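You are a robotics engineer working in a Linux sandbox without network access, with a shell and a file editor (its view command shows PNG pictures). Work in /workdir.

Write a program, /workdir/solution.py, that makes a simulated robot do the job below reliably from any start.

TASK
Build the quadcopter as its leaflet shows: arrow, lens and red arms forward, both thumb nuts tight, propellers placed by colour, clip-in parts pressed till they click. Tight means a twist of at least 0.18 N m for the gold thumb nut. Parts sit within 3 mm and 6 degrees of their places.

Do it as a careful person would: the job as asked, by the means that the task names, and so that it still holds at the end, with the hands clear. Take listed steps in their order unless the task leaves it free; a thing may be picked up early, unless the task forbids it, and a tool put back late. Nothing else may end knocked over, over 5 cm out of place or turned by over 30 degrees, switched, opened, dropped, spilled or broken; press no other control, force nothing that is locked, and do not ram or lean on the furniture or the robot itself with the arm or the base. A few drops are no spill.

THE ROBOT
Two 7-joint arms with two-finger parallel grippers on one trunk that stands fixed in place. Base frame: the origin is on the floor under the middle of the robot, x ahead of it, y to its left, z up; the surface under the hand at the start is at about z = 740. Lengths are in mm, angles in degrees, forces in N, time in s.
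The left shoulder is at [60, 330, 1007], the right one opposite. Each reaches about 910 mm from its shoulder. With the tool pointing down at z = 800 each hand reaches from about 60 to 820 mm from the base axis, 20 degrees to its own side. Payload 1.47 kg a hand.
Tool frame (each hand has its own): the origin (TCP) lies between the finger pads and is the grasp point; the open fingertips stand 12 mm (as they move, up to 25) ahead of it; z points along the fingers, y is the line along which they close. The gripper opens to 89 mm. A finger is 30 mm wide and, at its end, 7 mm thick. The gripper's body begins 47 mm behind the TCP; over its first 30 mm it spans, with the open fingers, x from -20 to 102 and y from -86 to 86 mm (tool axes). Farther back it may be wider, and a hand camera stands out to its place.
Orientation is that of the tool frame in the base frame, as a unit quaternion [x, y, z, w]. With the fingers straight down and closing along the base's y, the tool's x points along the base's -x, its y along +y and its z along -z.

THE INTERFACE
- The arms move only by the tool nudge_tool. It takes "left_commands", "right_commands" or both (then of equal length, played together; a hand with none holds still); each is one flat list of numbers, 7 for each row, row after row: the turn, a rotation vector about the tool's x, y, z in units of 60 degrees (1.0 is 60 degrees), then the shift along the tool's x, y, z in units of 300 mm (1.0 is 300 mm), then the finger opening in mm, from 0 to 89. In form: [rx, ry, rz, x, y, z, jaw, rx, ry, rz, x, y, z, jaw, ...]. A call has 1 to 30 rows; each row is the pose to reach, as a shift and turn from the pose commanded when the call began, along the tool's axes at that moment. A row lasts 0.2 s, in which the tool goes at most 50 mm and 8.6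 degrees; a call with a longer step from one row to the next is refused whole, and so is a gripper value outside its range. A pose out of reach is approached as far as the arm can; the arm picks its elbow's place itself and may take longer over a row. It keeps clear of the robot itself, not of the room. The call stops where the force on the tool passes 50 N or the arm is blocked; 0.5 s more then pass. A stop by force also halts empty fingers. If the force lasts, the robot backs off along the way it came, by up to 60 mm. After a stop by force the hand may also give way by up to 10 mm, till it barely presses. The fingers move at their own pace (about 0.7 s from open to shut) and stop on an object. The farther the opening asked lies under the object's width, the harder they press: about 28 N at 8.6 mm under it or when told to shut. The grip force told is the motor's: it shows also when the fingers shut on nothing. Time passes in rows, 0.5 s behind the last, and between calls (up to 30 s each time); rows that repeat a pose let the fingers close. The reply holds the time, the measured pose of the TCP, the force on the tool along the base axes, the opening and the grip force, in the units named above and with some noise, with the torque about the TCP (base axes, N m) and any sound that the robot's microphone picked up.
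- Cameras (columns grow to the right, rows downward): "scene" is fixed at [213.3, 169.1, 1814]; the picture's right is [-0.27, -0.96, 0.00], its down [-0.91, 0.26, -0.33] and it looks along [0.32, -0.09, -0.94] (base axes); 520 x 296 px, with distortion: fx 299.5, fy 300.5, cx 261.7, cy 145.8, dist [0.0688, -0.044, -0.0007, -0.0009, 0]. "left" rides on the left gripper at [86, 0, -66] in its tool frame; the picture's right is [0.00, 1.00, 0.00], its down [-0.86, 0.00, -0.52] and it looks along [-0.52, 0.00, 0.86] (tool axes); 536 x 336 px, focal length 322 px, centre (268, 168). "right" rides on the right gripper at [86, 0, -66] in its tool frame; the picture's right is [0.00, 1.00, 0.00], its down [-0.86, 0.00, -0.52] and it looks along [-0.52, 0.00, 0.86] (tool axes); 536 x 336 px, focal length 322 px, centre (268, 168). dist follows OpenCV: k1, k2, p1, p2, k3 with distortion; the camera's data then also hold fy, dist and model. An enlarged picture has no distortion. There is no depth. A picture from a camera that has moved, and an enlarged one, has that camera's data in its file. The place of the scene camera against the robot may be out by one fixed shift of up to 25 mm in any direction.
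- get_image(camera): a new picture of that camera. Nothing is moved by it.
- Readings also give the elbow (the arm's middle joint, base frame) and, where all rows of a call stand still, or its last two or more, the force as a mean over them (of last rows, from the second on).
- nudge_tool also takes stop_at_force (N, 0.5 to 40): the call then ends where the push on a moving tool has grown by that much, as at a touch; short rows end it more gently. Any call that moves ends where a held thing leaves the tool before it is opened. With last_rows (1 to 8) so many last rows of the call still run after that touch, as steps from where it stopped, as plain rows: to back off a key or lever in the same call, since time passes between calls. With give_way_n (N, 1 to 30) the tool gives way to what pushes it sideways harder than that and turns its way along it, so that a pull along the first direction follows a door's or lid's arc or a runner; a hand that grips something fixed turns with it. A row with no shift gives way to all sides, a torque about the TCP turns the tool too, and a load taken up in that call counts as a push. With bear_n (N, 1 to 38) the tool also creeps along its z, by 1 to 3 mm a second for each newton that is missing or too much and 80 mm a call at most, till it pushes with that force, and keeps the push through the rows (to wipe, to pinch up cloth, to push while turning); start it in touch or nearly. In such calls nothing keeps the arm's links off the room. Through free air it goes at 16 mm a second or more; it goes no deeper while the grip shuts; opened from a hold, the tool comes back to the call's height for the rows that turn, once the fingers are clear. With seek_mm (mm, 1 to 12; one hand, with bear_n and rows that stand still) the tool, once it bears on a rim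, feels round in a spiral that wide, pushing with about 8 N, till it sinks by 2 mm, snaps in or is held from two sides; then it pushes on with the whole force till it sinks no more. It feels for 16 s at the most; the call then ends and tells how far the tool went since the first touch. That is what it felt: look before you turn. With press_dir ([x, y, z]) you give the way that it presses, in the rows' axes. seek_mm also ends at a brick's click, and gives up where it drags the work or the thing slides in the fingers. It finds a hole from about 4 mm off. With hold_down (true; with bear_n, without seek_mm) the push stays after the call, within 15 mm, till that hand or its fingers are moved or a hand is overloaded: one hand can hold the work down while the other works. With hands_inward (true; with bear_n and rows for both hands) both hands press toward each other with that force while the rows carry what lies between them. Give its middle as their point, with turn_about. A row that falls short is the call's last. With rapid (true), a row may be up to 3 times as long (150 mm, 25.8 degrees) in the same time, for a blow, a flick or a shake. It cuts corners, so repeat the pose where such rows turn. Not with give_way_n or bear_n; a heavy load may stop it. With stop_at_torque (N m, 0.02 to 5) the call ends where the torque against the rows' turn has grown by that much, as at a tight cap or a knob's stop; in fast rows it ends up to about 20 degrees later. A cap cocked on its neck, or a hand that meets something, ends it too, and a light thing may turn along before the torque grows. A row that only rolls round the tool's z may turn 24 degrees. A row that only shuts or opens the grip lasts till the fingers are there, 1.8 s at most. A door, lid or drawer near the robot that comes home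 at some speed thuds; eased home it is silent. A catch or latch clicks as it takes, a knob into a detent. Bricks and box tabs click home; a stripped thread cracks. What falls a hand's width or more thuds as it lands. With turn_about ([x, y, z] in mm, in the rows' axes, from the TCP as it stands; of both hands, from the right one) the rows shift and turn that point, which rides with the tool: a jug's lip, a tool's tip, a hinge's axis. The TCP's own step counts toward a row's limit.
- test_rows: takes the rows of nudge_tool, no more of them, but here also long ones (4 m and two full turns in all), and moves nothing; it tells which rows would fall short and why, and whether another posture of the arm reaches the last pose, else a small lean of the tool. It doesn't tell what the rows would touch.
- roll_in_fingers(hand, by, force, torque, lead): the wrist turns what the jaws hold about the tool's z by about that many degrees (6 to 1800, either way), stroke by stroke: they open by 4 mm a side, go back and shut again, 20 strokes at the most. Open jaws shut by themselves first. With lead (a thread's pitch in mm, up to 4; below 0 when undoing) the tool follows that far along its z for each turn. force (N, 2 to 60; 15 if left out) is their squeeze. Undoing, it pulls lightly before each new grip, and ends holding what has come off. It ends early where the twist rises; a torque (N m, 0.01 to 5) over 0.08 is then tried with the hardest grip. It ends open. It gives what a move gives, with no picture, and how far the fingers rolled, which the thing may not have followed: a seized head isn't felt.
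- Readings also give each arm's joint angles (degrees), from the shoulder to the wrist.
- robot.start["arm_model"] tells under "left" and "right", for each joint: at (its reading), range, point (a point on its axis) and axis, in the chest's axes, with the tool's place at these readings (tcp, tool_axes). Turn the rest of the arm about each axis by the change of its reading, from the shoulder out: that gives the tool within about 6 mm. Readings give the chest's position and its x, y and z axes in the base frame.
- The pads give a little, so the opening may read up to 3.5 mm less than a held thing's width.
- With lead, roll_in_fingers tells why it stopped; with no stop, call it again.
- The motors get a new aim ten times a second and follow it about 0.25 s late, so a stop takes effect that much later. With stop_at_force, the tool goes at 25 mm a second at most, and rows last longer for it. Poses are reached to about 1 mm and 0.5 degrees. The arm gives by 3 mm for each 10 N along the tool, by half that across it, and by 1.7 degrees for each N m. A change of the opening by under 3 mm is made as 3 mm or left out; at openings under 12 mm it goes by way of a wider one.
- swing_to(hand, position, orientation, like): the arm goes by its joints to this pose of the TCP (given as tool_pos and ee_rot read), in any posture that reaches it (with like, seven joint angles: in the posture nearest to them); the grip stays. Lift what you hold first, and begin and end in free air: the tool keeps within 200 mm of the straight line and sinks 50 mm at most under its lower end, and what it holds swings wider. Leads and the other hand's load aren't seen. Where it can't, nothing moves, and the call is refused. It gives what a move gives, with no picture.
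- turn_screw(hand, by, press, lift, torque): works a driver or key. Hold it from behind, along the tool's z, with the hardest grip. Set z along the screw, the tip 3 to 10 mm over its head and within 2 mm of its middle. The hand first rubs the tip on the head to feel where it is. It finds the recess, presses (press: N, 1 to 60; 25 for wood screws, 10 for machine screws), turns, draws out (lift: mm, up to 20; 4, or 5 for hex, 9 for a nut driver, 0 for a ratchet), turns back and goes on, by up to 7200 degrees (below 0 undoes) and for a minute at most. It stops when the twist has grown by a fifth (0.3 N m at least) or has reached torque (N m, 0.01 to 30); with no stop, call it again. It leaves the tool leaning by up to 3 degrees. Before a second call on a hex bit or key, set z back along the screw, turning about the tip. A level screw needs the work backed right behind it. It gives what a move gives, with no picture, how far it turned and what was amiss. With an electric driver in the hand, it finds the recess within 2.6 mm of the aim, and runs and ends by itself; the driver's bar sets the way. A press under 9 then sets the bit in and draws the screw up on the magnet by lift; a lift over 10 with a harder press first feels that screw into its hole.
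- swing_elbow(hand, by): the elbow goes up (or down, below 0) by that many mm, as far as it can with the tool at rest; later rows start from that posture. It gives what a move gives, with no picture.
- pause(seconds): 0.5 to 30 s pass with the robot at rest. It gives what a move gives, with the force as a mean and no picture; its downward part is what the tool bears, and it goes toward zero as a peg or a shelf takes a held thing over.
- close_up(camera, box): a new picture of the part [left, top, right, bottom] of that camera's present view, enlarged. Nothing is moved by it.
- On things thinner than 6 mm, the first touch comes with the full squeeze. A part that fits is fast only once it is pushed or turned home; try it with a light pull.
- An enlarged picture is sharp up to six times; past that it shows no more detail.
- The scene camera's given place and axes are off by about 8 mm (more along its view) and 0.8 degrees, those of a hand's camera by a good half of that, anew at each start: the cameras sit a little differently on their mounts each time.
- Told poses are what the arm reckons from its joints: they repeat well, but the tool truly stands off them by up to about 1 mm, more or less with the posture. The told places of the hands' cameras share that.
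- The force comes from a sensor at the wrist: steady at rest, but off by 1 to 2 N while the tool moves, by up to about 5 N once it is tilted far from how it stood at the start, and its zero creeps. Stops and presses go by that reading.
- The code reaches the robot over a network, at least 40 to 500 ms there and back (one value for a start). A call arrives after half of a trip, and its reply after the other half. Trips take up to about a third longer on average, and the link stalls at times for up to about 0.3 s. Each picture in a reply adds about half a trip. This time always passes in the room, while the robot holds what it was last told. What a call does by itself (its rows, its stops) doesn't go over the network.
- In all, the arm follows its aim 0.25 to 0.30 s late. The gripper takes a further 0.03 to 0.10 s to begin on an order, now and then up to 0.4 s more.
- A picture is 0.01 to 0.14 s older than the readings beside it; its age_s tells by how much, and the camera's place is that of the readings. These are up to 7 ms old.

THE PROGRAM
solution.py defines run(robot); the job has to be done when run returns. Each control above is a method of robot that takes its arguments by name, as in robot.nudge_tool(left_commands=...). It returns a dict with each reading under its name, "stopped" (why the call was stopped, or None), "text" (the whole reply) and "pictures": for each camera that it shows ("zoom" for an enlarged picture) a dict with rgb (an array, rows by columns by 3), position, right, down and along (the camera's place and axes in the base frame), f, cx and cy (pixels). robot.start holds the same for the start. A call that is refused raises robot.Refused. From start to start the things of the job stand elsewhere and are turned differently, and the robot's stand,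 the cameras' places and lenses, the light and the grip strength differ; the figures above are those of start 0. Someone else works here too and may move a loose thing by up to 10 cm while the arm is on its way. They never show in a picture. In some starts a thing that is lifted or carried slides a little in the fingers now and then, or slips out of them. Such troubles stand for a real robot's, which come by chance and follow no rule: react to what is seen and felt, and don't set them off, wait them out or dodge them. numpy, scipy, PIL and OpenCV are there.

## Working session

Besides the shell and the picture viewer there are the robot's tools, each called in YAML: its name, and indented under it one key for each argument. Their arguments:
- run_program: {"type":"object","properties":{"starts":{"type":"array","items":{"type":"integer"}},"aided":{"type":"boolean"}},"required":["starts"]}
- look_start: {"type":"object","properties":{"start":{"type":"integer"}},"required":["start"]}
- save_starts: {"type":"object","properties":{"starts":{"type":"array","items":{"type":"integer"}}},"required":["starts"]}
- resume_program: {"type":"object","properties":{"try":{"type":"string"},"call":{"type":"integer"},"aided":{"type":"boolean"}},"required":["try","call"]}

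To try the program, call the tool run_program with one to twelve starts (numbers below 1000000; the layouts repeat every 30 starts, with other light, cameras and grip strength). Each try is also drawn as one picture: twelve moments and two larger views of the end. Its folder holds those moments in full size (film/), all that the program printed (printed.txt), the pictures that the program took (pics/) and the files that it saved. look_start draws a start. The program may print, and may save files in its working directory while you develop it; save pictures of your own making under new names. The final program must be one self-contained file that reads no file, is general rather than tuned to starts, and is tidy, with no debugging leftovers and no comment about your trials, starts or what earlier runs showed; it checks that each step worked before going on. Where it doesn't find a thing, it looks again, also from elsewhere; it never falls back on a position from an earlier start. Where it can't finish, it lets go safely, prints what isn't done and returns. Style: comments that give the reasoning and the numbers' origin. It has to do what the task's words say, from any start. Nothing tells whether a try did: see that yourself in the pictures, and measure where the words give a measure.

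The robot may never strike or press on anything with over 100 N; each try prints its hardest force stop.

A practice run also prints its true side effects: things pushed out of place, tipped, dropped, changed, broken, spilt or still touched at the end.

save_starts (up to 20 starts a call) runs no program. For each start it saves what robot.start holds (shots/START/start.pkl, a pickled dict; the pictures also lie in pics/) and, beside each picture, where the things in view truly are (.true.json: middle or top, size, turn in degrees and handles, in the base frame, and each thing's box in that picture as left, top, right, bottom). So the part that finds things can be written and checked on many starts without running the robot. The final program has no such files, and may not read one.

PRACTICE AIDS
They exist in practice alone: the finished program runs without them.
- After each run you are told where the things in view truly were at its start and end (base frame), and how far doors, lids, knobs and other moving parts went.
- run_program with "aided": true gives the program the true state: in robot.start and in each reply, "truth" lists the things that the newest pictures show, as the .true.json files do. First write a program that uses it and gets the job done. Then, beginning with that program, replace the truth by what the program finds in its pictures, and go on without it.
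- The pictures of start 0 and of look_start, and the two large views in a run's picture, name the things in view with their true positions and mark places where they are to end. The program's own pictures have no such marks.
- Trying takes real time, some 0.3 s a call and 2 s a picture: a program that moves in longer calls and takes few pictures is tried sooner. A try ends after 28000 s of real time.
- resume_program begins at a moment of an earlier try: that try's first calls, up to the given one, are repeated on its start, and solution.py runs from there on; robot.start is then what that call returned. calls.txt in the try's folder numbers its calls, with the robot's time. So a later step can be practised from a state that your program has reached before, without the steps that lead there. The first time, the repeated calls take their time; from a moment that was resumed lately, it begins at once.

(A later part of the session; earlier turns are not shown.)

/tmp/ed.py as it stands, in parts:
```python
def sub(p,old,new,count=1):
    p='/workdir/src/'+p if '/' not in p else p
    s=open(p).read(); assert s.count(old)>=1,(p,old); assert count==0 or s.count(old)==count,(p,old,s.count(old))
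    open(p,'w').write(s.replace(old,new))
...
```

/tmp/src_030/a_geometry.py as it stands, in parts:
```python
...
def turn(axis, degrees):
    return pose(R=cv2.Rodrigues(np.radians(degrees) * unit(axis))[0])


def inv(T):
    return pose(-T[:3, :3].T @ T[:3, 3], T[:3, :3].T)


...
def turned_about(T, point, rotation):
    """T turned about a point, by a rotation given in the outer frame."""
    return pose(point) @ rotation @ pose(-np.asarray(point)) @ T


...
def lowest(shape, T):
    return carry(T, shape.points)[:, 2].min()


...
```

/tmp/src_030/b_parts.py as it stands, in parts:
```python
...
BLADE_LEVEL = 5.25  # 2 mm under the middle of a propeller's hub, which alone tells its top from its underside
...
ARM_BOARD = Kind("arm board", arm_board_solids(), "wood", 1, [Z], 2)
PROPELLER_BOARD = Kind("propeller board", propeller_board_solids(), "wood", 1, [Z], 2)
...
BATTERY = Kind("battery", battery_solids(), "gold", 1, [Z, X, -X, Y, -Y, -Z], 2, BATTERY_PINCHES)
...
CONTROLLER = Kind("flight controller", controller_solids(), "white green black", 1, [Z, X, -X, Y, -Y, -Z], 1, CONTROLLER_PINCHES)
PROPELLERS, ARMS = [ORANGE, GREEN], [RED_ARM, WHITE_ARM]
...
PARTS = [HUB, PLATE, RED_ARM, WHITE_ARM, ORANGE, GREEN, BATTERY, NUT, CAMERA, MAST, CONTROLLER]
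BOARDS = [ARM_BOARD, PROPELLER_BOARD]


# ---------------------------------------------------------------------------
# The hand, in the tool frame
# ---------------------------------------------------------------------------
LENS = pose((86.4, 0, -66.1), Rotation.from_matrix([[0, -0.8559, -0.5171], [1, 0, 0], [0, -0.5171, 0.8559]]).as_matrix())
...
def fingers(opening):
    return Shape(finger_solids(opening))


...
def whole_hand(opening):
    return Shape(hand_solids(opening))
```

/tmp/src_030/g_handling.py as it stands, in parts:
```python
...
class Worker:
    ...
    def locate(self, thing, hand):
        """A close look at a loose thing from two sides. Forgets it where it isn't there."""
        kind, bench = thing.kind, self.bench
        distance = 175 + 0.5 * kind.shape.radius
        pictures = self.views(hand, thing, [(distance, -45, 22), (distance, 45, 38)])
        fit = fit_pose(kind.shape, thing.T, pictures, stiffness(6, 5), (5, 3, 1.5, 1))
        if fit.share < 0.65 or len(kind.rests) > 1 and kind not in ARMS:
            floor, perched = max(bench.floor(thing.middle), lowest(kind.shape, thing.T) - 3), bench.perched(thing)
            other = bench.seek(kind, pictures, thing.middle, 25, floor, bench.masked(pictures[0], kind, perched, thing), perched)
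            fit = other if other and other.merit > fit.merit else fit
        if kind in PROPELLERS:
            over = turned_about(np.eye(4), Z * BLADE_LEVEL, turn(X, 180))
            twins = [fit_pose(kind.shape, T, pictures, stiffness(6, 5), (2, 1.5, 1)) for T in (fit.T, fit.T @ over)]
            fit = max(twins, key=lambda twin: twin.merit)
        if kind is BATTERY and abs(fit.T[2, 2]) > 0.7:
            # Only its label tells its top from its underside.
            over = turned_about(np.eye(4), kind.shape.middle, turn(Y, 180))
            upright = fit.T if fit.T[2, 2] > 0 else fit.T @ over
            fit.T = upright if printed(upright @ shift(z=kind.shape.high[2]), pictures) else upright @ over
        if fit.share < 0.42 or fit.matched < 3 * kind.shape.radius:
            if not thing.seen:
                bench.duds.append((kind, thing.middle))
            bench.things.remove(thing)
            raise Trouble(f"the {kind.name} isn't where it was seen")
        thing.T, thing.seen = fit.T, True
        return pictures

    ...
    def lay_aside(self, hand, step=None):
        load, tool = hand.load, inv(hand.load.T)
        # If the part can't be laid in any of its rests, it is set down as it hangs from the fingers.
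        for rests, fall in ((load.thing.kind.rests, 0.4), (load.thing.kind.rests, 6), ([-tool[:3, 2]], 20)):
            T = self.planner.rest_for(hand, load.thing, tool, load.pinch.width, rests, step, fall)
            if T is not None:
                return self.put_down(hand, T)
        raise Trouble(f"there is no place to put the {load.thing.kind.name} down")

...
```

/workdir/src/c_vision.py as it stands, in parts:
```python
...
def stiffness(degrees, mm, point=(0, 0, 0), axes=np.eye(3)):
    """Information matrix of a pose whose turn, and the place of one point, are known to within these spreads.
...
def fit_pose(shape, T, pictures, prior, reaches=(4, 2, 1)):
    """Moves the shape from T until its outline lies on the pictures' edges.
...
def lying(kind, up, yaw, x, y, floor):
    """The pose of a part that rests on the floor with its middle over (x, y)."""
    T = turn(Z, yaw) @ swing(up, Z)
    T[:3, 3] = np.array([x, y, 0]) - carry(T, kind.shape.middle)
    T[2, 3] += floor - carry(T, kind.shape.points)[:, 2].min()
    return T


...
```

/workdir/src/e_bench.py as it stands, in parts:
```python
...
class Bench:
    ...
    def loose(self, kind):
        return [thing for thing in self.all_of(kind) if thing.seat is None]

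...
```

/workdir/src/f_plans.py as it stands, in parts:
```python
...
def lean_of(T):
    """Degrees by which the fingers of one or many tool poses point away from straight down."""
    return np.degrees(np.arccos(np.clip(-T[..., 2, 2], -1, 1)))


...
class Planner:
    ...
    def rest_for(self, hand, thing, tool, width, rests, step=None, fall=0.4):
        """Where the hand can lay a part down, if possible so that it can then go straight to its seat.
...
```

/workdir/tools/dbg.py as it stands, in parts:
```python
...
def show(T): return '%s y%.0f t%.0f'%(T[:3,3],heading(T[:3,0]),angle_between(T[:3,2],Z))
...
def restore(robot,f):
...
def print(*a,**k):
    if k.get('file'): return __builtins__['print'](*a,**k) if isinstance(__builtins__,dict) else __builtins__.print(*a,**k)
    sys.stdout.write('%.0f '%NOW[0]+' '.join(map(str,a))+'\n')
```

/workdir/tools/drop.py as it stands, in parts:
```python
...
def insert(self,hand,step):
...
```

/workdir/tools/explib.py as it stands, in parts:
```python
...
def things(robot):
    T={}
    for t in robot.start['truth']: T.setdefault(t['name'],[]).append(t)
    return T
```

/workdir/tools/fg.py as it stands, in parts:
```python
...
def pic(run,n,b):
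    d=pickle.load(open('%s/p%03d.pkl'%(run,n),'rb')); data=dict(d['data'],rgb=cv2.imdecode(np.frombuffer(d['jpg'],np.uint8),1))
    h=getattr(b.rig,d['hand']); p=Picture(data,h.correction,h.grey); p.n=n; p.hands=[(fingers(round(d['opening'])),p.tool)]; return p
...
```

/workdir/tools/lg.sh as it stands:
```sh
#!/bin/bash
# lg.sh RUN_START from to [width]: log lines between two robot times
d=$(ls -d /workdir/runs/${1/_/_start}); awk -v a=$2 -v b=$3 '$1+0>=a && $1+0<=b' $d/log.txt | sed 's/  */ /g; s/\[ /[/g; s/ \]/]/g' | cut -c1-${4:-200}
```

```bash
cd /workdir; cat tools/fg.py tools/off.py tools/dbg.py | head -150; ls runs/031_start203 | head -80; bash tools/lg.sh 031_203 150 420 200
```

```text
import sys; sys.path.insert(0,'/workdir/tools')
from off import *
def pic(run,n,b):
    d=pickle.load(open('%s/p%03d.pkl'%(run,n),'rb')); data=dict(d['data'],rgb=cv2.imdecode(np.frombuffer(d['jpg'],np.uint8),1))
    h=getattr(b.rig,d['hand']); p=Picture(data,h.correction,h.grey); p.n=n; p.hands=[(fingers(round(d['opening'])),p.tool)]; return p
if __name__=='__main__':
  ims=[]
  for f in sys.argv[1:]:
    f='/workdir/'+f; b=restore(None,f); run=os.path.dirname(f); P=[pic(run,n,b) for n in range(1,7)]
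    b.bench.find_foreign(P); im=np.full((200,330,3),255,np.uint8); px=lambda p:(int(165-p[1]/5),int(200-p[0]/5))
    for p in b.bench.foreign: cv2.circle(im,px(p),0,(0,0,255),-1)
    site=b.planner.site(); site=b.bench.hub.T if site is None else site
    b.bench.kept_free=[(s.kind.shape,site@s.seats[0]) for s in STEPS]
    for s,T in b.bench.bodies()+b.bench.kept_free:
        for p in carry(T,s.probes): cv2.circle(im,px(p),0,(90,90,90),-1)
    n=[]
    for h in b.rig.hands:
        sp=b.planner.free_spots(h,RED_ARM); n.append(len(sp))
        for p in sp: cv2.circle(im,px(p),15,(0,160,0),1)
    cv2.putText(im,run.split('start')[1]+str(n),(3,195),0,.45,(0,0,0)); im[:,-1]=0; im[-1]=0; ims.append(im)
  while len(ims)%5: ims.append(ims[0]*0)
  cv2.imwrite('/workdir/view/m.png',np.vstack([np.hstack(ims[i:i+5]) for i in range(0,len(ims),5)]))
# offline harness: exec solution (dev build) in a scratch dir
import os,sys,glob,subprocess
os.environ['OMP_NUM_THREADS']='1'
os.makedirs('/tmp/off',exist_ok=True); os.chdir('/tmp/off')
G={}
for f in sorted(glob.glob('/workdir/src/*.py'))+['/workdir/tools/dbg.py']:
    exec(compile(open(f).read(),f,'exec'),G)
G['print']=print
globals().update({k:v for k,v in G.items() if not k.startswith('__')})
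# ---- development wrapper: logs and pictures ----
import pickle,re,time,sys,os,traceback
np.set_printoptions(precision=1,suppress=True,linewidth=170)
LOGF=open('log.txt','w'); DEP=[0]; NOW=[0.0,0]; PN=[0]
def log(*a): print('%4.0f'%NOW[0],' '*DEP[0]+' '.join(map(str,a)),file=LOGF,flush=True)
def extra(r):
    return ' | '.join(l[:230] for l in r['text'].split('\n') if not re.match(r'(time|left_|right_|chest|truth|stops so far|(left|right) joints allow)',l) and l.strip() and 'picture' not in l)
def show(T): return '%s y%.0f t%.0f'%(T[:3,3],heading(T[:3,0]),angle_between(T[:3,2],Z))
def rel(A,B):
    v=twist(inv(A)@B); return 'd%s r%s'%(v[3:],np.degrees(v[:3]))
SN={id(k.shape):k.name for k in PARTS+BOARDS}
def brief(v):
    if isinstance(v,Hand): return v.name
    if isinstance(v,Thing): return '%s@%s'%(v.kind.name,show(v.T))
    if isinstance(v,(Step,Kind)): return v.name
    if isinstance(v,Pick): return 'Pick(%s w%.0f mid%s lean%.0f inpart%.0f roll%.0f spare%d cost%.1f)'%(v.hand.name,v.grasp.pinch.width,v.grasp.pinch.middle,lean_of(v.thing.T@v.T),lean_of(v.grasp.T),v.hand.roll(v.thing.T@v.T),v.spare,v.cost)+' skew%.0f'%gap(v.T,v.grasp.T)[1]*int(gap(v.T,v.grasp.T)[1]>1)
    if isinstance(v,np.ndarray) and v.shape==(4,4): return show(v)
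    if isinstance(v,Fit): return 'Fit(%.2f)'%v.share
    if isinstance(v,tuple): return '('+', '.join(map(brief,v))+')'
    if isinstance(v,list): return '[%d]'%len(v)
    if isinstance(v,(bool,int,float,str,np.bool_)) or v is None: return str(v)
    return ''
TRUTH=[]
TN={'hub plate':'hub','top plate':'top plate','red arm':'red motor','white arm':'white motor','orange propeller':'orange','green propeller':'green','battery':'battery','thumb nut':'nut','nose camera':'camera','GPS mast':'mast','flight controller':'controller','quad':'hub'}
def vs_truth(name,T):
    if name not in TN or not TRUTH: return ''
    m=carry(T,KN['hub plate' if name=='quad' else name].shape.middle); c=[t for t in TRUTH if TN[name] in t['name']]
    if not c: return 'T?'
    t=min(c,key=lambda t:norm(m-t['centre'])); d=m-t['centre']
    return 'ERR[%d %d %d|%d|%d]'%(*np.round(d),round((heading(T[:3,0])-t['yaw']+45)%90-45),round(angle_between(T[:3,2],Z)-t['tilt']))
_call=Rig.call
def call(self,control,**k):
    NOW[1]+=1
    try: r=_call(self,control,**k)
    except Exception as e:
        log('#%d'%NOW[1],control,'REFUSED',str(e)[:200]); raise
    NOW[0]=self.time; x=extra(r).replace('the force on the tool changed by as much as was asked; the commanded pose now lies on the row\'s line, as far along as the tool got','touch')
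    if x and not x.endswith('touch') and control not in('close_up','get_image'):
        h=self.left if 'left_commands' in k or k.get('hand')=='left' else self.right
        log('#%d'%NOW[1],control,x,'F',h.force,'open',h.opening)
    if 'pictures' in r and r['pictures']: self.lastpic=list(r['pictures'].values())[0]; TRUTH[:]=r.get('truth') or []
    return r
Rig.call=call
PICS=[]
_picture=Hand.picture
def picture(self,*a,**k):
    p=_picture(self,*a,**k); PN[0]+=1; p.n=PN[0]; p.drawn=[]
    pickle.dump(dict(data={k:v for k,v in self.rig.lastpic.items() if k!='rgb'},jpg=cv2.imencode('.png',p.raw)[1],correction=self.correction,grey=self.grey,opening=self.opening,hand=self.name),open('p%03d.pkl'%p.n,'wb'))
    if TRUTH: pickle.dump(TRUTH,open('t%03d.pkl'%p.n,'wb'))
    return p
Hand.picture=picture
FITS=open('fits.pkl','wb'); QUIET=[0]
_fit=fit_pose
def pack(bodies): return [(SN.get(id(s)) or s.solids,T) for s,T in bodies]
def fit_pose(shape,T,pictures,prior,reaches=(4,2,1)):
    f=_fit(shape,T,pictures,prior,reaches)
    if not QUIET[0] and not (sys._getframe(1).f_code.co_name=='check_load' and reaches[0]==4):
        log('fit',SN.get(id(shape),'quad'),[p.n for p in pictures],'%.2f/%.0f'%(f.share,f.matched),rel(T,f.T),vs_truth(SN.get(id(shape),'quad'),f.T))
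        pickle.dump(dict(kind=SN.get(id(shape),'quad'),solids=None if id(shape) in SN else shape.solids,T=T,out=f.T,prior=prior,reaches=reaches,pics=[(p.n,p.camera,pack(p.hands),pack(p.blockers)) for p in pictures]),FITS); FITS.flush()
    return f
def quiet(fn,say=None):
    def w(*a,**k):
        QUIET[0]+=1
        try: r=fn(*a,**k)
        finally: QUIET[0]-=1
        if say and not QUIET[0]: say(a,r)
        return r
    return w
recognise=quiet(recognise,lambda a,r:log('recognise',a[0].name,r and ('%.2f/%.0f'%(r.share,r.matched),show(r.T))))
calibrate=quiet(calibrate,lambda a,r:log('calibrate',[p.n for p in a[0]],rel(np.eye(4),r[0]),show(r[1]),r[2:]))
Bench.take_stock=quiet(Bench.take_stock,lambda a,r:log('stock',[p.n for p in a[1]],'; '.join('%s %s%s'%(t.kind.name,t.middle.round(),'%.2f'%t.fit.share if hasattr(t,'fit') else '') for t in a[0].things if t.step is None and t.kind in a[2]),'MISSING',[k.name for k in a[2] if len(a[0].all_of(k))<k.count]))
def traced(cls,name,result=False,inner=False):
    fn=getattr(cls,name)
    def w(self,*a,**k):
        if QUIET[0]: return fn(self,*a,**k)
        t0=time.process_time(); s=name+'('+', '.join(filter(None,map(brief,a)))+')'
        if not result: log(s,'#%d'%NOW[1])
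        DEP[0]+=1; QUIET[0]+=inner
        try: r=fn(self,*a,**k)
        except Exception as e:
            if not hasattr(e,'logged'): e.logged=1; log('TROUBLE',e,'in',name, '' if isinstance(e,Trouble) else traceback.format_exc())
            raise
        finally: DEP[0]-=1; QUIET[0]-=inner
        if result: log(name if len(s)>60 else s,'->',brief(r),'%.1fs'%(time.process_time()-t0) if time.process_time()-t0>1 else '')
        return r
    setattr(cls,name,w)
for n in ('locate','take','put_down','hand_over','insert','settle_hub','look_again','tighten','press_on','empty_hands','mount','get_to_know','straighten','grip'):
    if hasattr(Builder,n): traced(Builder,n)
for n in ('relay','handover','site','meeting','on_nut','on_beam','shove','any_pick'): traced(Planner,n,True,True)
def snapshot(b,name):
    rig=b.rig
    st=dict(start={k:v for k,v in rig.robot.start.items() if k not in('pictures','text','truth')},calls=NOW[1],clicks=rig.clicks,
        hands={h.name:(h.correction,h.grey,h.parked) for h in rig.hands},level=b.bench.level,edge=b.bench.edge,foreign=b.bench.foreign,leaflets=[s.solids for s,_ in b.bench.leaflets],
        things=[(t.kind.name,{k:(STEPS.index(v) if k=='step' and v else v) for k,v in t.__dict__.items() if k not in('kind','fit')}) for t in b.bench.things],kept=pack(b.bench.kept_free))
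    st['start']['pictures']={k:dict(v,rgb=v['rgb'][:,:,:0]) for k,v in rig.robot.start['pictures'].items()}
    pickle.dump(st,open(name+'.pkl','wb'))
KN={k.name:k for k in PARTS+BOARDS}
class Fake:
    def __init__(s,robot,start): s.r=robot; s.start=start
    def __getattr__(s,n): return getattr(s.r,n)
def restore(robot,f):
    st=pickle.load(open(f,'rb')); b=Builder(Fake(robot,st['start'])); NOW[1]=st['calls']; b.rig.clicks=st.get('clicks',0); b.ready=True
    if robot is not None: b.rig.call('pause',seconds=.5)
    for h in b.rig.hands: h.correction,h.grey,h.parked=st['hands'][h.name]; h.jaw=h.opening
    b.bench.level=st['level']; b.bench.leaflets=[(Shape(s),np.eye(4)) for s in st['leaflets']]
    b.bench.edge=st.get('edge',200); b.bench.foreign=st.get('foreign',np.zeros((1,2)))
    b.bench.kept_free=[(KN[n].shape,T) for n,T in st['kept']]
    for n,d in st['things']:
        t=Thing(KN[n],None); t.__dict__.update(d); t.step=None if t.step is None else STEPS[t.step]; t.seat=np.eye(4) if n=='hub plate' else t.seat; t.home=d.get('home',t.seat); b.bench.things.append(t)
    return b
_mount=Builder.mount
def mount(self,step):
    snapshot(self,'s%02d_%d'%(STEPS.index(step),NOW[1])); return _mount(self,step)
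Builder.mount=mount
_settle=Builder.settle_hub
def settle(self):
    snapshot(self,'s_hub_%d'%NOW[1]); return _settle(self)
Builder.settle_hub=settle
_again=Builder.look_again
calls.txt
film
film.png
fits.pkl
log.txt
p001.pkl
p002.pkl
p003.pkl
p004.pkl
p005.pkl
p006.pkl
p007.pkl
p008.pkl
p009.pkl
p010.pkl
p011.pkl
p012.pkl
p013.pkl
p014.pkl
p015.pkl
p016.pkl
p017.pkl
p018.pkl
p019.pkl
p020.pkl
p021.pkl
p022.pkl
p023.pkl
p024.pkl
p025.pkl
p026.pkl
p027.pkl
p028.pkl
p029.pkl
p030.pkl
p031.pkl
p032.pkl
p033.pkl
p034.pkl
p035.pkl
p036.pkl
p037.pkl
p038.pkl
p039.pkl
p040.pkl
p041.pkl
p042.pkl
p043.pkl
p044.pkl
p045.pkl
p046.pkl
p047.pkl
p048.pkl
p049.pkl
p050.pkl
p051.pkl
p052.pkl
p053.pkl
p054.pkl
p055.pkl
p056.pkl
p057.pkl
p058.pkl
p059.pkl
p060.pkl
p061.pkl
p062.pkl
p063.pkl
p064.pkl
p065.pkl
p066.pkl
p067.pkl
p068.pkl
p069.pkl
p070.pkl
p071.pkl
p072.pkl
p073.pkl
p074.pkl
p075.pkl
 151 fit flight controller [34] 1.00/187 d[-0.2 -0.5 -0.3] r[-0.3 1.3 0.3] 
 151 fit flight controller [32, 33, 34] 0.97/559 d[0.1 0.4 -0.] r[0.5 -0.7 -0.1] 
 158 fit flight controller [35] 0.96/125 d[-0.6 -0.1 0.6] r[-0.3 0.8 0.2] 
 160 #91 nudge_tool heard: thud F [-0.2 -0.3 0.4] open 88.8
 160 DROP flight controller [457.5 -42.6 886.2] y31 t180
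 160 TROUBLE dropped flight controller in mount 
 160 empty_hands() #91
 160 look_again() #91
 180 fit quad [39] 0.63/791 d[0.2 0. 0.1] r[-0.1 0.1 0.1] 
 180 fit top plate [37] 0.98/798 d[-0.4 0.2 -0.2] r[-0.1 0. -0.] 
 180 fit red arm [37] 0.62/325 d[-0.2 1.3 1.3] r[1.4 1. -0.2] 
 180 fit red arm [36, 39] 0.63/470 d[-1.1 0.2 -1.] r[-0. 1.9 0.2] 
 180 fit white arm [37, 36] 0.77/788 d[0.1 0. 0.4] r[0.4 0.4 -0.1] 
 180 fit white arm [37, 38] 0.90/615 d[0.6 0.1 0.3] r[-0.3 -1. -0.] 
 180 fit orange propeller [40, 39, 41] 0.94/794 d[0.2 0.1 0.4] r[-1.3 0.2 -0.] 
 180 fit orange propeller [41, 39] 0.94/615 d[0.4 -0.3 -0.1] r[-0.7 0. 0.] 
 180 fit green propeller [41, 39] 0.95/623 d[0.3 -0.3 -0.] r[1.5 -0.4 -0.] 
 180 fit green propeller [40, 39, 41] 0.89/813 d[-0.5 -0.2 0.3] r[0.8 -0. 0.1] 
 180 fit battery [38, 37] 0.86/385 d[-2.7 0.3 -0.7] r[0.6 5.3 -0.3] 
 180 fit thumb nut [41, 38, 39] 0.89/239 d[0.6 0.3 0.6] r[-0.1 0.1 -0.] 
 180 fit thumb nut [41] 1.00/102 d[0.2 0.1 0.1] r[-0.1 0.1 0.] 
 180 fit nose camera [41, 40] 0.86/193 d[-0.5 0.7 -2.2] r[0.4 0.4 -1.2] 
 180 fit GPS mast [38, 41] 0.87/428 d[1.1 0.2 -0.1] r[0. -0.7 0.5] 
 180 stock [36, 37, 38, 39, 40, 41] top plate [869. 464. 753.]0.95; red arm [664. 396. 777.]0.68; red arm [359. 270. 765.]0.62; white arm [587. 363. 772.]0.76; white arm [720. 397. 779.]0.90; orange p
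 180 mount(flight controller) #105
 180 locate(flight controller@[471.5 -65.7 755.1] y-52 t90, left) #105
 199 fit flight controller [42, 43] 0.60/152 d[0.4 -0.4 -0.] r[-0.6 1. -1.3] 
 199 recognise flight controller ('0.15/16', '[481.5 -62.7 755.2] y137 t91')
 199 relay(flight controller@[471.7 -66. 755.5] y-53 t90) -> Pick(right w32 mid[0. 0. 11.] lean38 inpart52 roll3 spare8 cost3.0) 
 199 take(Pick(right w32 mid[0. 0. 11.] lean38 inpart52 roll3 spare8 cost3.0), [2]) #110
 199 grip(Pick(right w32 mid[0. 0. 11.] lean38 inpart52 roll3 spare8 cost3.0), [2]) #110
 206 fit flight controller [44] 0.81/128 d[-0.4 -0.7 -0.4] r[0.2 -0.2 -0.1] 
 206 fit flight controller [42, 43, 44] 0.55/230 d[0.1 -0.1 0.6] r[1.4 -0.2 -0.] 
 213 fit flight controller [45] 0.47/43 d[-0.1 0.2 -0.2] r[-0.3 0. -0.1] 
 213 put_down(right, [390. -240. 739.3] y-150 t0) #119
 224 locate(flight controller@[389.8 -240.3 741.8] y-150 t0, right) #124
 230 fit flight controller [46, 47] 0.70/267 d[-0.2 -2.3 -1.4] r[1. 0.1 1.1] 
 230 recognise flight controller ('0.13/37', '[396.7 -250.6 755.7] y115 t102')
 230 take(Pick(right w32 mid[0. 0. 11.] lean1 inpart0 roll15 spare8 cost0.9), [2]) #129
 230 grip(Pick(right w32 mid[0. 0. 11.] lean1 inpart0 roll15 spare8 cost0.9), [2]) #129
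 233 fit flight controller [48] 0.70/132 d[0.1 -0.5 -0.2] r[-0.5 0.9 -0.] 
 233 fit flight controller [46, 47, 48] 0.70/397 d[-0.3 0.4 0.4] r[1.3 0.2 0.5] 
 240 fit flight controller [49] 0.61/80 d[-0.1 -0.3 0.] r[-0.8 0.3 0.6] 
 240 insert(right, flight controller) #137
 244 fit flight controller [50] 0.46/43 d[-0.1 -0.1 -0.1] r[-0.2 0.2 0.1] 
 244 fit quad [50] 0.77/704 d[0.1 -0.8 -0.5] r[-0.1 0. 0.1] 
 244 fit hub plate [50] 0.78/707 d[0. 0. -0.] r[-0. 0. -0.] 
 262 PUSH 10.3:0 2.4:0 2.2:4 2.2:5 2.1:8 2.0:12 1.9:14 1.8:16 0.7:19 0.4:20 0.4:22 0.3:26 0.3:28 -0.2:30 -0.3:33 -0.4:35 -0.4:38 [-3.9 -4.8 37.8]
 271 fit quad [51, 52] 0.73/1578 d[0.1 0.1 0.1] r[-0. 0. -0.] 
 271 fit flight controller [51, 52] 0.32/49 d[0.1 0.1 0.8] r[0.3 -0.2 0.6] 
 271 fit flight controller [51, 52] 0.34/52 d[0.3 -0.5 -1.2] r[-0. 0.2 0.7] 
 271 TROUBLE the flight controller isn't on its seat in mount 
 271 empty_hands() #165
 271 look_again() #165
 291 fit quad [56] 0.77/659 d[-0.4 0.7 0.2] r[0. 0. -0.] 
 291 fit top plate [54] 0.95/779 d[0.2 0.3 0.1] r[0.1 -0.2 0.] 
 291 fit red arm [54, 55] 0.61/391 d[0.3 -1.5 0.3] r[-2. 0.5 -0.7] 
 291 fit red arm [53] 0.52/268 d[-0.8 -0.9 -0.5] r[-0.8 1.9 0.1] 
 291 fit white arm [54, 53] 0.77/748 d[-0. 0.4 -0.] r[0.2 0.4 -0.1] 
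 291 fit white arm [54, 55] 0.89/610 d[0.6 -0.4 0.7] r[-0.4 -0.5 -0.1] 
 291 fit orange propeller [57, 56] 0.94/620 d[0.2 0. -0.2] r[0.2 0.2 -0.1] 
 291 fit orange propeller [58, 57] 0.94/455 d[0.3 0.1 -0.8] r[-0.6 0.3 0.1] 
 291 fit green propeller [58, 57, 56] 0.96/665 d[0.3 -0.4 -1.1] r[0.3 0.5 -0.3] 
 291 fit green propeller [57, 56] 0.90/593 d[-0.5 -0.5 -0.4] r[0.6 0.6 -0.1] 
 291 fit battery [55, 56] 0.65/312 d[-0.6 -0.9 -1.7] r[-1.2 1.9 -0.] 
 291 fit thumb nut [58, 55] 0.87/182 d[0.3 0.3 -0.3] r[0. 0. 0.5] 
 291 fit thumb nut [58] 1.00/102 d[0.1 0. 0.1] r[-0.1 0.1 0.] 
 291 fit nose camera [58, 57] 0.89/219 d[-0.6 0.8 -1.6] r[0. 0. -1.6] 
 291 fit GPS mast [55, 58] 0.88/433 d[0.3 -0.2 0.4] r[0.1 -0.7 1.1] 
 291 stock [53, 54, 55, 56, 57, 58] top plate [869. 464. 753.]0.95; red arm [664. 396. 777.]0.68; red arm [359. 270. 765.]0.62; white arm [587. 363. 772.]0.76; white arm [720. 397. 779.]0.90; orange p
 291 mount(flight controller) #179
 291 locate(flight controller@[340.5 1.5 753.2] y-179 t0, right) #179
 298 fit flight controller [59, 60] 0.23/34 d[-0.6 -0.7 0.9] r[-2. 0.6 2.] 
 298 recognise flight controller ('0.22/34', '[334.9 28.2 756.] y1 t42')
 298 recognise flight controller ('0.40/34', '[327.6 11.2 778.1] y65 t90')
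 298 recognise flight controller ('0.22/38', '[344.3 26. 771.3] y1 t37')
 298 recognise flight controller ('0.36/72', '[353.8 23. 793.2] y-0 t28')
 298 recognise flight controller ('0.28/49', '[359.3 20.1 801.3] y2 t33')
 298 TROUBLE the flight controller isn't where it was seen in locate 
 298 empty_hands() #183
 298 look_again() #183
 320 fit quad [64] 0.63/517 d[0.2 0.1 -0.2] r[-0. 0.1 -0.2] 
 320 fit top plate [62] 0.96/787 d[-0.2 0.2 -0.1] r[0.1 0.1 0.1] 
 320 fit red arm [62] 0.61/321 d[-0.1 0.8 1.2] r[0.8 1.1 -0.2] 
 320 fit red arm [61, 64] 0.61/527 d[-0.3 -0.1 0.2] r[0. 0.3 -0.1] 
 320 fit white arm [62, 61, 63] 0.78/970 d[-0. 0.1 0.2] r[0.2 0.2 -0.1] 
 320 fit white arm [62] 0.91/464 d[0.3 0.2 -0.6] r[-0.3 -0.1 -0.2] 
 320 fit orange propeller [65, 64] 0.92/602 d[-0.1 -0.1 -0.7] r[0.3 0. -0.1] 
 320 fit orange propeller [66, 64] 0.93/572 d[0.2 -0.2 0.4] r[-1. 0.1 -0.] 
 320 fit green propeller [66, 65, 64] 0.94/832 d[0.1 -0.3 -0.5] r[-1. -0.4 0.2] 
 320 fit green propeller [65, 64, 66] 0.88/749 d[-0.5 -0.4 0.3] r[-0.5 -0.3 0.2] 
 320 fit battery [63] 0.70/196 d[-1. 0.2 0.3] r[0.1 1.7 -0.4] 
 320 fit thumb nut [66, 63] 0.87/180 d[-0.2 -0.2 0.3] r[-0. 0.7 0.4] 
 320 fit thumb nut [66] 1.00/102 d[0. -0.1 0.1] r[0.1 0. 0.] 
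 320 fit nose camera [66, 64] 0.73/179 d[0.2 -0.3 0.4] r[-0.6 0.3 0.4] 
 320 fit GPS mast [63, 66] 0.89/422 d[0.7 0.3 -0.2] r[0.2 -0.4 0.7] 
 320 stock [61, 62, 63, 64, 65, 66] top plate [869. 464. 753.]0.95; red arm [664. 396. 777.]0.68; red arm [359. 270. 765.]0.62; white arm [587. 363. 772.]0.76; white arm [720. 397. 779.]0.90; orange p
 320 mount(flight controller) #197
 320 locate(flight controller@[711.2 585.7 755.5] y-40 t83, left) #197
 339 fit flight controller [67, 68] 0.11/28 d[0.2 -4.1 -2.2] r[0.7 0.5 1.3] 
 339 recognise flight controller ('0.08/13', '[725.4 557. 739.8] y-90 t3')
 339 TROUBLE the flight controller isn't where it was seen in locate 
 339 empty_hands() #202
 339 look_again() #202
 358 fit quad [72] 0.60/561 d[-0. 0. 0.3] r[-0. 0.1 0.1] 
 358 fit top plate [70] 0.97/789 d[-0.2 0. -0.5] r[0.1 0.1 0.2] 
 358 fit red arm [70] 0.62/322 d[-0.1 1.1 1.6] r[1.7 1. -0.3] 
 358 fit red arm [69, 72] 0.61/460 d[-1.1 0.1 -0.8] r[0.1 1.6 0.1] 
 358 fit white arm [70, 69] 0.78/797 d[0.2 0. 0.] r[0.3 0.4 -0.1] 
 358 fit white arm [70, 71] 0.90/619 d[0.7 -0.3 0.6] r[-0.8 -1.2 -0.] 
 358 fit orange propeller [73, 72, 74] 0.92/913 d[-0.1 0.3 0.9] r[-0.5 1.1 -0.2] 
 358 fit orange propeller [74, 72] 0.93/612 d[0. -0.4 -0.3] r[-0.9 0.2 -0.] 
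 358 fit green propeller [74, 72] 0.96/630 d[0.2 -0.3 -0.2] r[1.5 -0.5 -0.] 
 358 fit green propeller [73, 72, 74] 0.91/901 d[-0.6 -0.1 -0.1] r[1.8 -0. 0.1] 
 358 fit battery [71, 70] 0.87/386 d[-3. 0.1 -1.] r[0.3 5.3 -0.2] 
 358 fit thumb nut [74, 71, 72] 0.87/239 d[0.7 -0. 0.4] r[0.1 -0.3 -0.1] 
 358 fit thumb nut [74] 1.00/102 d[0.1 -0.1 0.1] r[0. 0.1 0.] 
 358 fit nose camera [74, 73] 0.85/156 d[-0.6 0.9 -2.1] r[0.4 0.5 -0.8] 
 358 fit GPS mast [71, 74] 0.88/435 d[0.7 0.5 -0.1] r[0.2 -0.8 0.1] 
 358 stock [69, 70, 71, 72, 73, 74] top plate [869. 464. 753.]0.95; red arm [664. 396. 777.]0.68; red arm [359. 270. 765.]0.62; white arm [587. 363. 772.]0.76; white arm [720. 397. 779.]0.90; orange p
 358 mount(flight controller) #215
 358 locate(flight controller@[796.8 -111.4 752.7] y-39 t95, right) #215
 376 fit flight controller [75, 76] 0.10/28 d[1.5 5. 2.9] r[4.3 1. -0.4] 
 376 recognise flight controller ('0.14/16', '[783. -90.1 755.4] y-70 t87')
 376 TROUBLE the flight controller isn't where it was seen in locate 
 376 empty_hands() #219
 376 look_again() #219
 397 fit quad [80] 0.68/679 d[-0.7 0.9 0.] r[0. 0. 0.3] 
 397 fit top plate [78] 0.96/786 d[-0. 0.4 0.2] r[0.3 0. 0.3] 
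 397 fit red arm [78, 79] 0.64/411 d[0.7 -1. 0.7] r[-1.3 -0.2 -0.7] 
 397 fit red arm [77] 0.51/266 d[-0.5 -0.7 -0.4] r[-0.6 1.9 0.1] 
 397 fit white arm [78, 77] 0.76/743 d[-0.2 0.2 0.2] r[0.2 0.6 -0.1] 
 397 fit white arm [78, 79] 0.90/618 d[0.7 -0.2 0.9] r[-0.4 -0.7 -0.] 
 397 fit orange propeller [81, 80] 0.87/568 d[-0.2 -0.6 -2.1] r[0.8 -1. -0.] 
 397 fit orange propeller [82, 81] 0.94/449 d[0.3 0.1 -0.8] r[-0.8 0.3 0.1] 
 397 fit green propeller [82, 81, 80] 0.94/652 d[-0. -0.6 -1.4] r[1.3 1. -0.7] 
 397 fit green propeller [81, 80] 0.82/539 d[-1.4 -1.5 -2.4] r[-0.2 0.7 0.] 
 397 fit battery [79, 80] 0.65/308 d[-0.7 -1.1 -1.3] r[-1.6 1.9 0.2] 
 397 fit thumb nut [82, 79] 0.86/181 d[0.2 0.5 0.1] r[-0.3 0.3 0.6] 
 397 fit thumb nut [82] 1.00/102 d[0.1 0.2 0.1] r[-0.2 0.1 0.] 
 397 fit nose camera [82, 81] 0.89/215 d[-0.6 0.8 -1.4] r[-0.1 -0.1 -1.3] 
 397 fit GPS mast [79, 82] 0.87/425 d[1.1 -0.3 0.8] r[0.2 -0.8 0.9] 
 397 stock [77, 78, 79, 80, 81, 82] top plate [869. 464. 753.]0.95; red arm [664. 396. 777.]0.68; red arm [359. 270. 765.]0.62; white arm [587. 363. 772.]0.76; white arm [720. 397. 779.]0.90; orange p
 419 fit quad [83, 84, 85] 0.57/2039 d[0.8 -1.5 0.2] r[0.1 0.2 -0.2] 
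 419 fit flight controller [83, 84, 85] 0.28/108 d[-0.7 -0.7 0.6] r[0.4 -0.4 -0.] 
 419 fit flight controller [83, 84, 85] 0.30/116 d[-0.7 -0.5 0.3] r[0.6 -0.4 -0.] 
 419 stock [83, 84, 85, 77, 78, 79, 80, 81, 82] top plate [869. 464. 753.]0.95; red arm [664. 396. 777.]0.68; red arm [359. 270. 765.]0.62; white arm [587. 363. 772.]0.76; white arm [720. 397. 779.]0.
 419 mount(flight controller) #239
 419 locate(flight controller@[341.5 0.4 753.4] y91 t3, right) #239
```

```bash
cd /workdir; cat > /tmp/e1.py <<'E'
import sys; sys.path.insert(0,'/workdir/tools')
from ed import *
sub('b_parts.py','''BOARDS = [ARM_BOARD, PROPELLER_BOARD]
''','''BOARDS = [ARM_BOARD, PROPELLER_BOARD]
# Turns that leave a part's outline nearly the same; only a close look tells them apart.
TWINS = {kind: [turned_about(np.eye(4), Z * BLADE_LEVEL, turn(X, over)) for over in (0, 180)] for kind in PROPELLERS}
TWINS[CONTROLLER] = [turned_about(np.eye(4), CONTROLLER.shape.middle, turn(Z, angle) @ turn(X, over))
                     for angle in range(0, 360, 90) for over in (0, 180)]
''')
sub('g_handling.py','''        if kind in PROPELLERS:
            over = turned_about(np.eye(4), Z * BLADE_LEVEL, turn(X, 180))
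            twins = [fit_pose(kind.shape, T, pictures, stiffness(6, 5), (2, 1.5, 1)) for T in (fit.T, fit.T @ over)]
''','''        if kind in TWINS:
            twins = [fit_pose(kind.shape, fit.T @ twin, pictures, stiffness(6, 5), (2, 1.5, 1)) for twin in TWINS[kind]]
''')
sub('g_handling.py','''        # If the part can't be laid in any of its rests, it is set down as it hangs from the fingers.
        for rests, fall in ((load.thing.kind.rests, 0.4), (load.thing.kind.rests, 6), ([-tool[:3, 2]], 20)):
''','''        # Best is its usual rest, even after a short fall. If no rest will do, it is set down as it hangs from the fingers.
        known = load.thing.kind.rests
        for rests, fall in ((known[:1], 0.4), (known[:1], 3), (known, 0.4), (known, 6), ([-tool[:3, 2]], 20)):
''')
E
python3 /tmp/e1.py; cat > /tmp/t1.py <<'E'
import sys; sys.path.insert(0,'/workdir/tools')
from fg import *
run='/workdir/runs/031_start203'
b=restore(None,sorted(glob.glob(run+'/s00_*.pkl'))[0])
fits=[]
F=open(run+'/fits.pkl','rb')
while True:
    try: fits.append(pickle.load(F))
    except EOFError: break
QUIET[0]=1
for f in fits:
    if f['kind']=='flight controller' and len(f['pics'])==2 and f['reaches'][0]==5:
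        P=[pic(run,p[0],b) for p in f['pics']]
        tw=[fit_pose(CONTROLLER.shape,f['out']@t,P,stiffness(6,5),(2,1.5,1)) for t in TWINS[CONTROLLER]]
        print([p.n for p in P],show(f['out']),' '.join('%.2f/%.0f'%(t.share,t.matched) for t in tw))
E
python3 /tmp/t1.py; bash tools/lg.sh 031_206 0 3000 170 | grep -n -i "battery" | grep -v " fit " | grep -v stock | head -50
```

```text
[32, 33] [576.  -85.2 739.9] y-118 t0 0.99/382 0.35/130 0.70/271 0.35/130 0.69/268 0.35/130 0.70/270 0.35/130
[42, 43] [471.7 -66.  755.5] y-53 t90 0.51/143 0.41/101 0.54/144 0.40/101 0.52/141 0.41/100 0.63/170 0.40/99
[46, 47] [ 388.8 -238.2  740.5] y-149 t1 0.70/267 0.37/136 0.70/269 0.37/136 0.70/266 0.37/136 0.99/376 0.37/136
[59, 60] [341.1   2.2 754. ] y-177 t2 0.28/106 0.24/81 0.28/107 0.24/81 0.30/104 0.24/81 0.56/214 0.24/81
[67, 68] [712.2 587.1 751.1] y-39 t83 0.13/33 0.20/49 0.13/33 0.19/46 0.13/33 0.20/49 0.13/33 0.20/47
[75, 76] [ 794.3 -116.6  751.3] y-32 t96 0.11/29 0.11/33 0.10/29 0.11/34 0.10/29 0.12/34 0.10/29 0.12/34
[86, 87] [340.8   1.5 753.1] y91 t1 0.56/212 0.24/87 0.32/117 0.24/87 0.30/114 0.24/87 0.30/112 0.24/87
[91, 92] [489.2 219.9 739.9] y-180 t1 0.99/355 0.27/85 0.69/245 0.27/85 0.69/247 0.27/85 0.69/247 0.27/85
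383:1173 mount(battery) #580
384:1173 locate(battery@[674.7 -387. 739.9] y104 t4, right) #580
386:1180 recognise battery ('0.75/419', '[675.9 -388.6 740.] y104 t1')
393:1196 DROP battery [587.1 -266.5 892.1] y31 t179
394:1196 TROUBLE dropped battery in mount 
405:1222 mount(battery) #607
406:1222 locate(battery@[629.6 -370.9 755.6] y81 t96, right) #607
408:1232 recognise battery ('0.58/325', '[633.8 -344.4 757.1] y-86 t90')
409:1232 relay(battery@[629.4 -370.1 757.3] y97 t90) -> Pick(right w68 mid[0. 0. 17.] lean23 inpart68 roll72 spare8 cost3.2) 
416:1258 locate(battery@[319.2 -226.3 757.] y-120 t90, right) #624
418:1265 recognise battery ('0.72/404', '[320.1 -225.8 757.1] y-99 t88')
419:1265 relay(battery@[320.1 -225.8 757.1] y-99 t88) -> Pick(right w68 mid[0. 0. 17.] lean21 inpart68 roll7 spare8 cost2.8) 
426:1292 locate(battery@[319. -226.1 756.9] y154 t90, right) #642
428:1298 recognise battery ('0.74/393', '[318.6 -225.8 756.9] y86 t88')
429:1298 relay(battery@[318.6 -225.8 756.9] y-94 t88) -> Pick(right w68 mid[0. 0. 17.] lean21 inpart68 roll8 spare8 cost2.8) 
436:1324 locate(battery@[319.2 -226.2 757.] y-152 t90, right) #660
438:1331 recognise battery ('0.72/407', '[341.6 -214.1 757.5] y79 t92')
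439:1331 relay(battery@[318.9 -226.8 756.6] y-103 t88) -> Pick(right w68 mid[0. 0. 17.] lean21 inpart68 roll7 spare8 cost2.8) 
446:1357 locate(battery@[318.8 -226.8 757.2] y85 t90, right) #678
448:1364 recognise battery ('0.74/393', '[318.5 -225.9 756.9] y83 t88')
449:1364 relay(battery@[318.5 -226. 756.9] y-97 t88) -> Pick(right w68 mid[0. 0. 17.] lean21 inpart68 roll8 spare8 cost2.8) 
456:1390 TROUBLE no good hold was found on the battery in mount 
478:1493 mount(battery) #743
479:1493 locate(battery@[318.6 -226.4 757.4] y103 t90, right) #743
481:1502 recognise battery ('0.60/337', '[340.1 -213.9 756.8] y-123 t90')
482:1502 relay(battery@[318. -227.1 757.1] y179 t89) -> Pick(right w68 mid[0. 0. 17.] lean22 inpart68 roll6 spare8 cost2.8) 
489:1528 locate(battery@[318.6 -226.2 757.4] y-76 t90, right) #760
491:1536 recognise battery ('0.63/324', '[319.5 -225.7 756.7] y-53 t90')
492:1536 relay(battery@[319.5 -225. 757.2] y-170 t89) -> Pick(right w68 mid[0. 0. 17.] lean22 inpart68 roll6 spare8 cost2.8) 
499:1563 locate(battery@[319.5 -226.2 757.] y55 t90, right) #778
501:1571 recognise battery ('0.63/329', '[319.8 -226.1 756.8] y146 t91')
502:1571 relay(battery@[319.8 -226.1 756.8] y146 t91) -> Pick(right w68 mid[0. 0. 17.] lean23 inpart67 roll7 spare8 cost2.8) 
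509:1597 locate(battery@[318.9 -226. 757.1] y-115 t90, right) #796
511:1605 recognise battery ('0.61/318', '[342. -212.9 756.2] y146 t89')
512:1605 relay(battery@[342. -212.9 756.2] y146 t89) -> Pick(left w68 mid[0. 0. 17.] lean22 inpart67 roll-77 spare8 cost3.3) 
519:1639 locate(battery@[317.1 300. 757.7] y-97 t90, left) #815
521:1647 recognise battery ('0.54/291', '[343.3 300.2 758.5] y20 t90')
522:1647 relay(battery@[317.1 300.6 758.4] y178 t91) -> Pick(left w68 mid[0. 0. 17.] lean24 inpart67 roll4 spare8 cost2.8) 
529:1673 TROUBLE no good hold was found on the battery in mount 
541:1699 mount(battery) #847
542:1699 locate(battery@[317.5 300.1 757.5] y-155 t90, left) #847
544:1709 recognise battery ('0.65/371', '[317.3 299.3 756.9] y-133 t88')
545:1709 relay(battery@[317.3 299.2 757.] y47 t88) -> Pick(left w68 mid[0. 0. 17.] lean21 inpart67 roll6 spare8 cost2.8) 
552:1734 locate(battery@[316.4 300. 757.5] y-168 t90, left) #865
554:1742 recognise battery ('0.67/382', '[316.7 299.3 757.] y-132 t88')
555:1742 relay(battery@[316.7 299.3 756.9] y48 t88) -> Pick(left w68 mid[0. 0. 17.] lean21 inpart67 roll6 spare8 cost2.8) 
562:1771 locate(battery@[329.4 299.8 740.8] y-120 t0, left) #884
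564:1780 recognise battery ('0.74/438', '[329.8 299.9 740.2] y60 t1')
570:1793 insert(left, battery) #897
```

```bash
cd /workdir; ls runs/031_start206/s* | tr '\n' ' '; sed -n 409,426p runs/031_start206/log.txt | cut -c1-170; cat > /tmp/t2.py <<'E'
import sys; sys.path.insert(0,'/workdir/tools')
from fg import *
run='/workdir/runs/031_start206'
b=restore(None,run+'/s08_607.pkl')
fits=[]
F=open(run+'/fits.pkl','rb')
while True:
    try: fits.append(pickle.load(F))
    except EOFError: break
QUIET[0]=1
thing=b.bench.loose(BATTERY)[0]; b.bench.things.remove(thing)
for f in fits:
    if f['kind']=='battery' and len(f['pics'])==1 and f['reaches'][0]==2.5:
        p=pic(run,f['pics'][0][0],b); hand=[h for h in b.rig.hands if h.correction is not None and np.allclose(p.camera,p.told@h.correction)][0]
        tool=inv(f['out'])@p.tool
        res=[b.planner.rest_for(hand,thing,tool,67.6,BATTERY.rests[:1],None,fall) is not None for fall in (.4,3,6)]
        print(p.n,hand.name,'lean %.0f'%lean_of(tool),['%.1f'%lowest(whole_hand(w),lying(BATTERY,Z,0,0,0,0)@tool) for w in (68,76)],res)
E
python3 /tmp/t2.py
```

```text
runs/031_start206/s00_105.pkl runs/031_start206/s00_77.pkl runs/031_start206/s01_132.pkl runs/031_start206/s01_158.pkl runs/031_start206/s02_184.pkl runs/031_start206/s02_227.pkl runs/031_start206/s03_285.pkl runs/031_start206/s03_312.pkl runs/031_start206/s04_338.pkl runs/031_start206/s04_386.pkl runs/031_start206/s05_401.pkl runs/031_start206/s05_428.pkl runs/031_start206/s06_456.pkl runs/031_start206/s06_484.pkl runs/031_start206/s07_509.pkl runs/031_start206/s07_536.pkl runs/031_start206/s08_580.pkl runs/031_start206/s08_607.pkl runs/031_start206/s08_743.pkl runs/031_start206/s08_847.pkl runs/031_start206/s09_914.pkl runs/031_start206/s09_964.pkl runs/031_start206/s09_989.pkl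 runs/031_start206/s10_1007.pkl runs/031_start206/s10_1043.pkl runs/031_start206/s11_1092.pkl runs/031_start206/s11_1119.pkl runs/031_start206/s12_1147.pkl runs/031_start206/s12_1194.pkl runs/031_start206/s13_1240.pkl runs/031_start206/s13_1268.pkl runs/031_start206/s14_1313.pkl runs/031_start206/s14_1370.pkl runs/031_start206/s_hub_60.pkl runs/031_start206/s_look_1023.pkl runs/031_start206/s_look_1105.pkl runs/031_start206/s_look_1175.pkl runs/031_start206/s_look_1254.pkl runs/031_start206/s_look_1357.pkl runs/031_start206/s_look_145.pkl runs/031_start206/s_look_213.pkl runs/031_start206/s_look_299.pkl runs/031_start206/s_look_366.pkl runs/031_start206/s_look_415.pkl runs/031_start206/s_look_470.pkl runs/031_start206/s_look_522.pkl runs/031_start206/s_look_593.pkl runs/031_start206/s_look_697.pkl runs/031_start206/s_look_834.pkl runs/031_start206/s_look_91.pkl runs/031_start206/s_look_950.pkl runs/031_start206/s_look_970.pkl runs/031_start206/solution.py 1232  relay(battery@[ 629.4 -370.1  757.3] y97 t90) -> Pick(right w68 mid[ 0.  0. 17.] lean23 inpart68 roll72 spare8 cost3.2) 
1232  take(Pick(right w68 mid[ 0.  0. 17.] lean23 inpart68 roll72 spare8 cost3.2), [2]) #611
1232   grip(Pick(right w68 mid[ 0.  0. 17.] lean23 inpart68 roll72 spare8 cost3.2), [2]) #611
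1236    fit battery [189] 0.59/171 d[ 0.  -0.3  0.3] r[ 0.1 -0.  -0.1] 
1236    fit battery [187, 188, 189] 0.54/448 d[-0.2 -0.  -0.3] r[-0.2  0.7  0.1] 
1245   fit battery [190] 0.48/113 d[-0.2  0.4 -0.3] r[-0.7 -2.8  0.6] 
1245  put_down(right, [ 318.7 -226.5  756.7] y-150 t90) #619
1258  locate(battery@[ 319.2 -226.3  757. ] y-120 t90, right) #624
1265   fit battery [191, 192] 0.71/401 d[ 0.1 -0.1  1. ] r[-0.5  1.8  2.3] 
1265   recognise battery ('0.72/404', '[ 320.1 -225.8  757.1] y-99 t88')
1265  relay(battery@[ 320.1 -225.8  757.1] y-99 t88) -> Pick(right w68 mid[ 0.  0. 17.] lean21 inpart68 roll7 spare8 cost2.8) 
1265  take(Pick(right w68 mid[ 0.  0. 17.] lean21 inpart68 roll7 spare8 cost2.8), [2]) #629
1265   grip(Pick(right w68 mid[ 0.  0. 17.] lean21 inpart68 roll7 spare8 cost2.8), [2]) #629
1270    fit battery [193] 0.50/146 d[-1.  -0.3 -0.2] r[ 0.1 -0.3 -1.7] 
1270    fit battery [191, 192, 193] 0.61/500 d[-0.1  0.2 -0.2] r[-0.  -1.3  0.8] 
1280   fit battery [194] 0.63/146 d[1.  1.  0.3] r[-0.2 -2.6 -1.2] 
1280  put_down(right, [ 318.7 -226.5  756.7] y-150 t90) #637
1292  locate(battery@[ 319.  -226.1  756.9] y154 t90, right) #642
180 right lean 0 ['17.9', '20.3'] [True, True, True]
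190 right lean 70 ['-2.8', '-2.8'] [False, False, True]
194 right lean 70 ['-2.3', '-2.3'] [False, False, True]
198 right lean 70 ['-3.3', '-3.3'] [False, False, True]
202 right lean 70 ['-1.9', '-1.9'] [False, False, True]
206 right lean 70 ['-2.6', '-2.6'] [False, False, True]
231 right lean 70 ['-2.7', '-2.7'] [False, False, True]
235 right lean 69 ['-0.5', '-0.5'] [False, True, True]
239 right lean 70 ['-1.8', '-1.8'] [False, False, True]
243 left lean 68 ['0.2', '0.2'] [False, True, True]
247 left lean 68 ['0.3', '0.3'] [False, True, True]
257 left lean 69 ['-0.9', '-0.9'] [False, True, True]
261 left lean 67 ['2.6', '3.6'] [True, True, True]
265 left lean 0 ['18.3', '20.7'] [True, True, True]
266 left lean 0 ['18.1', '20.5'] [True, True, True]
```

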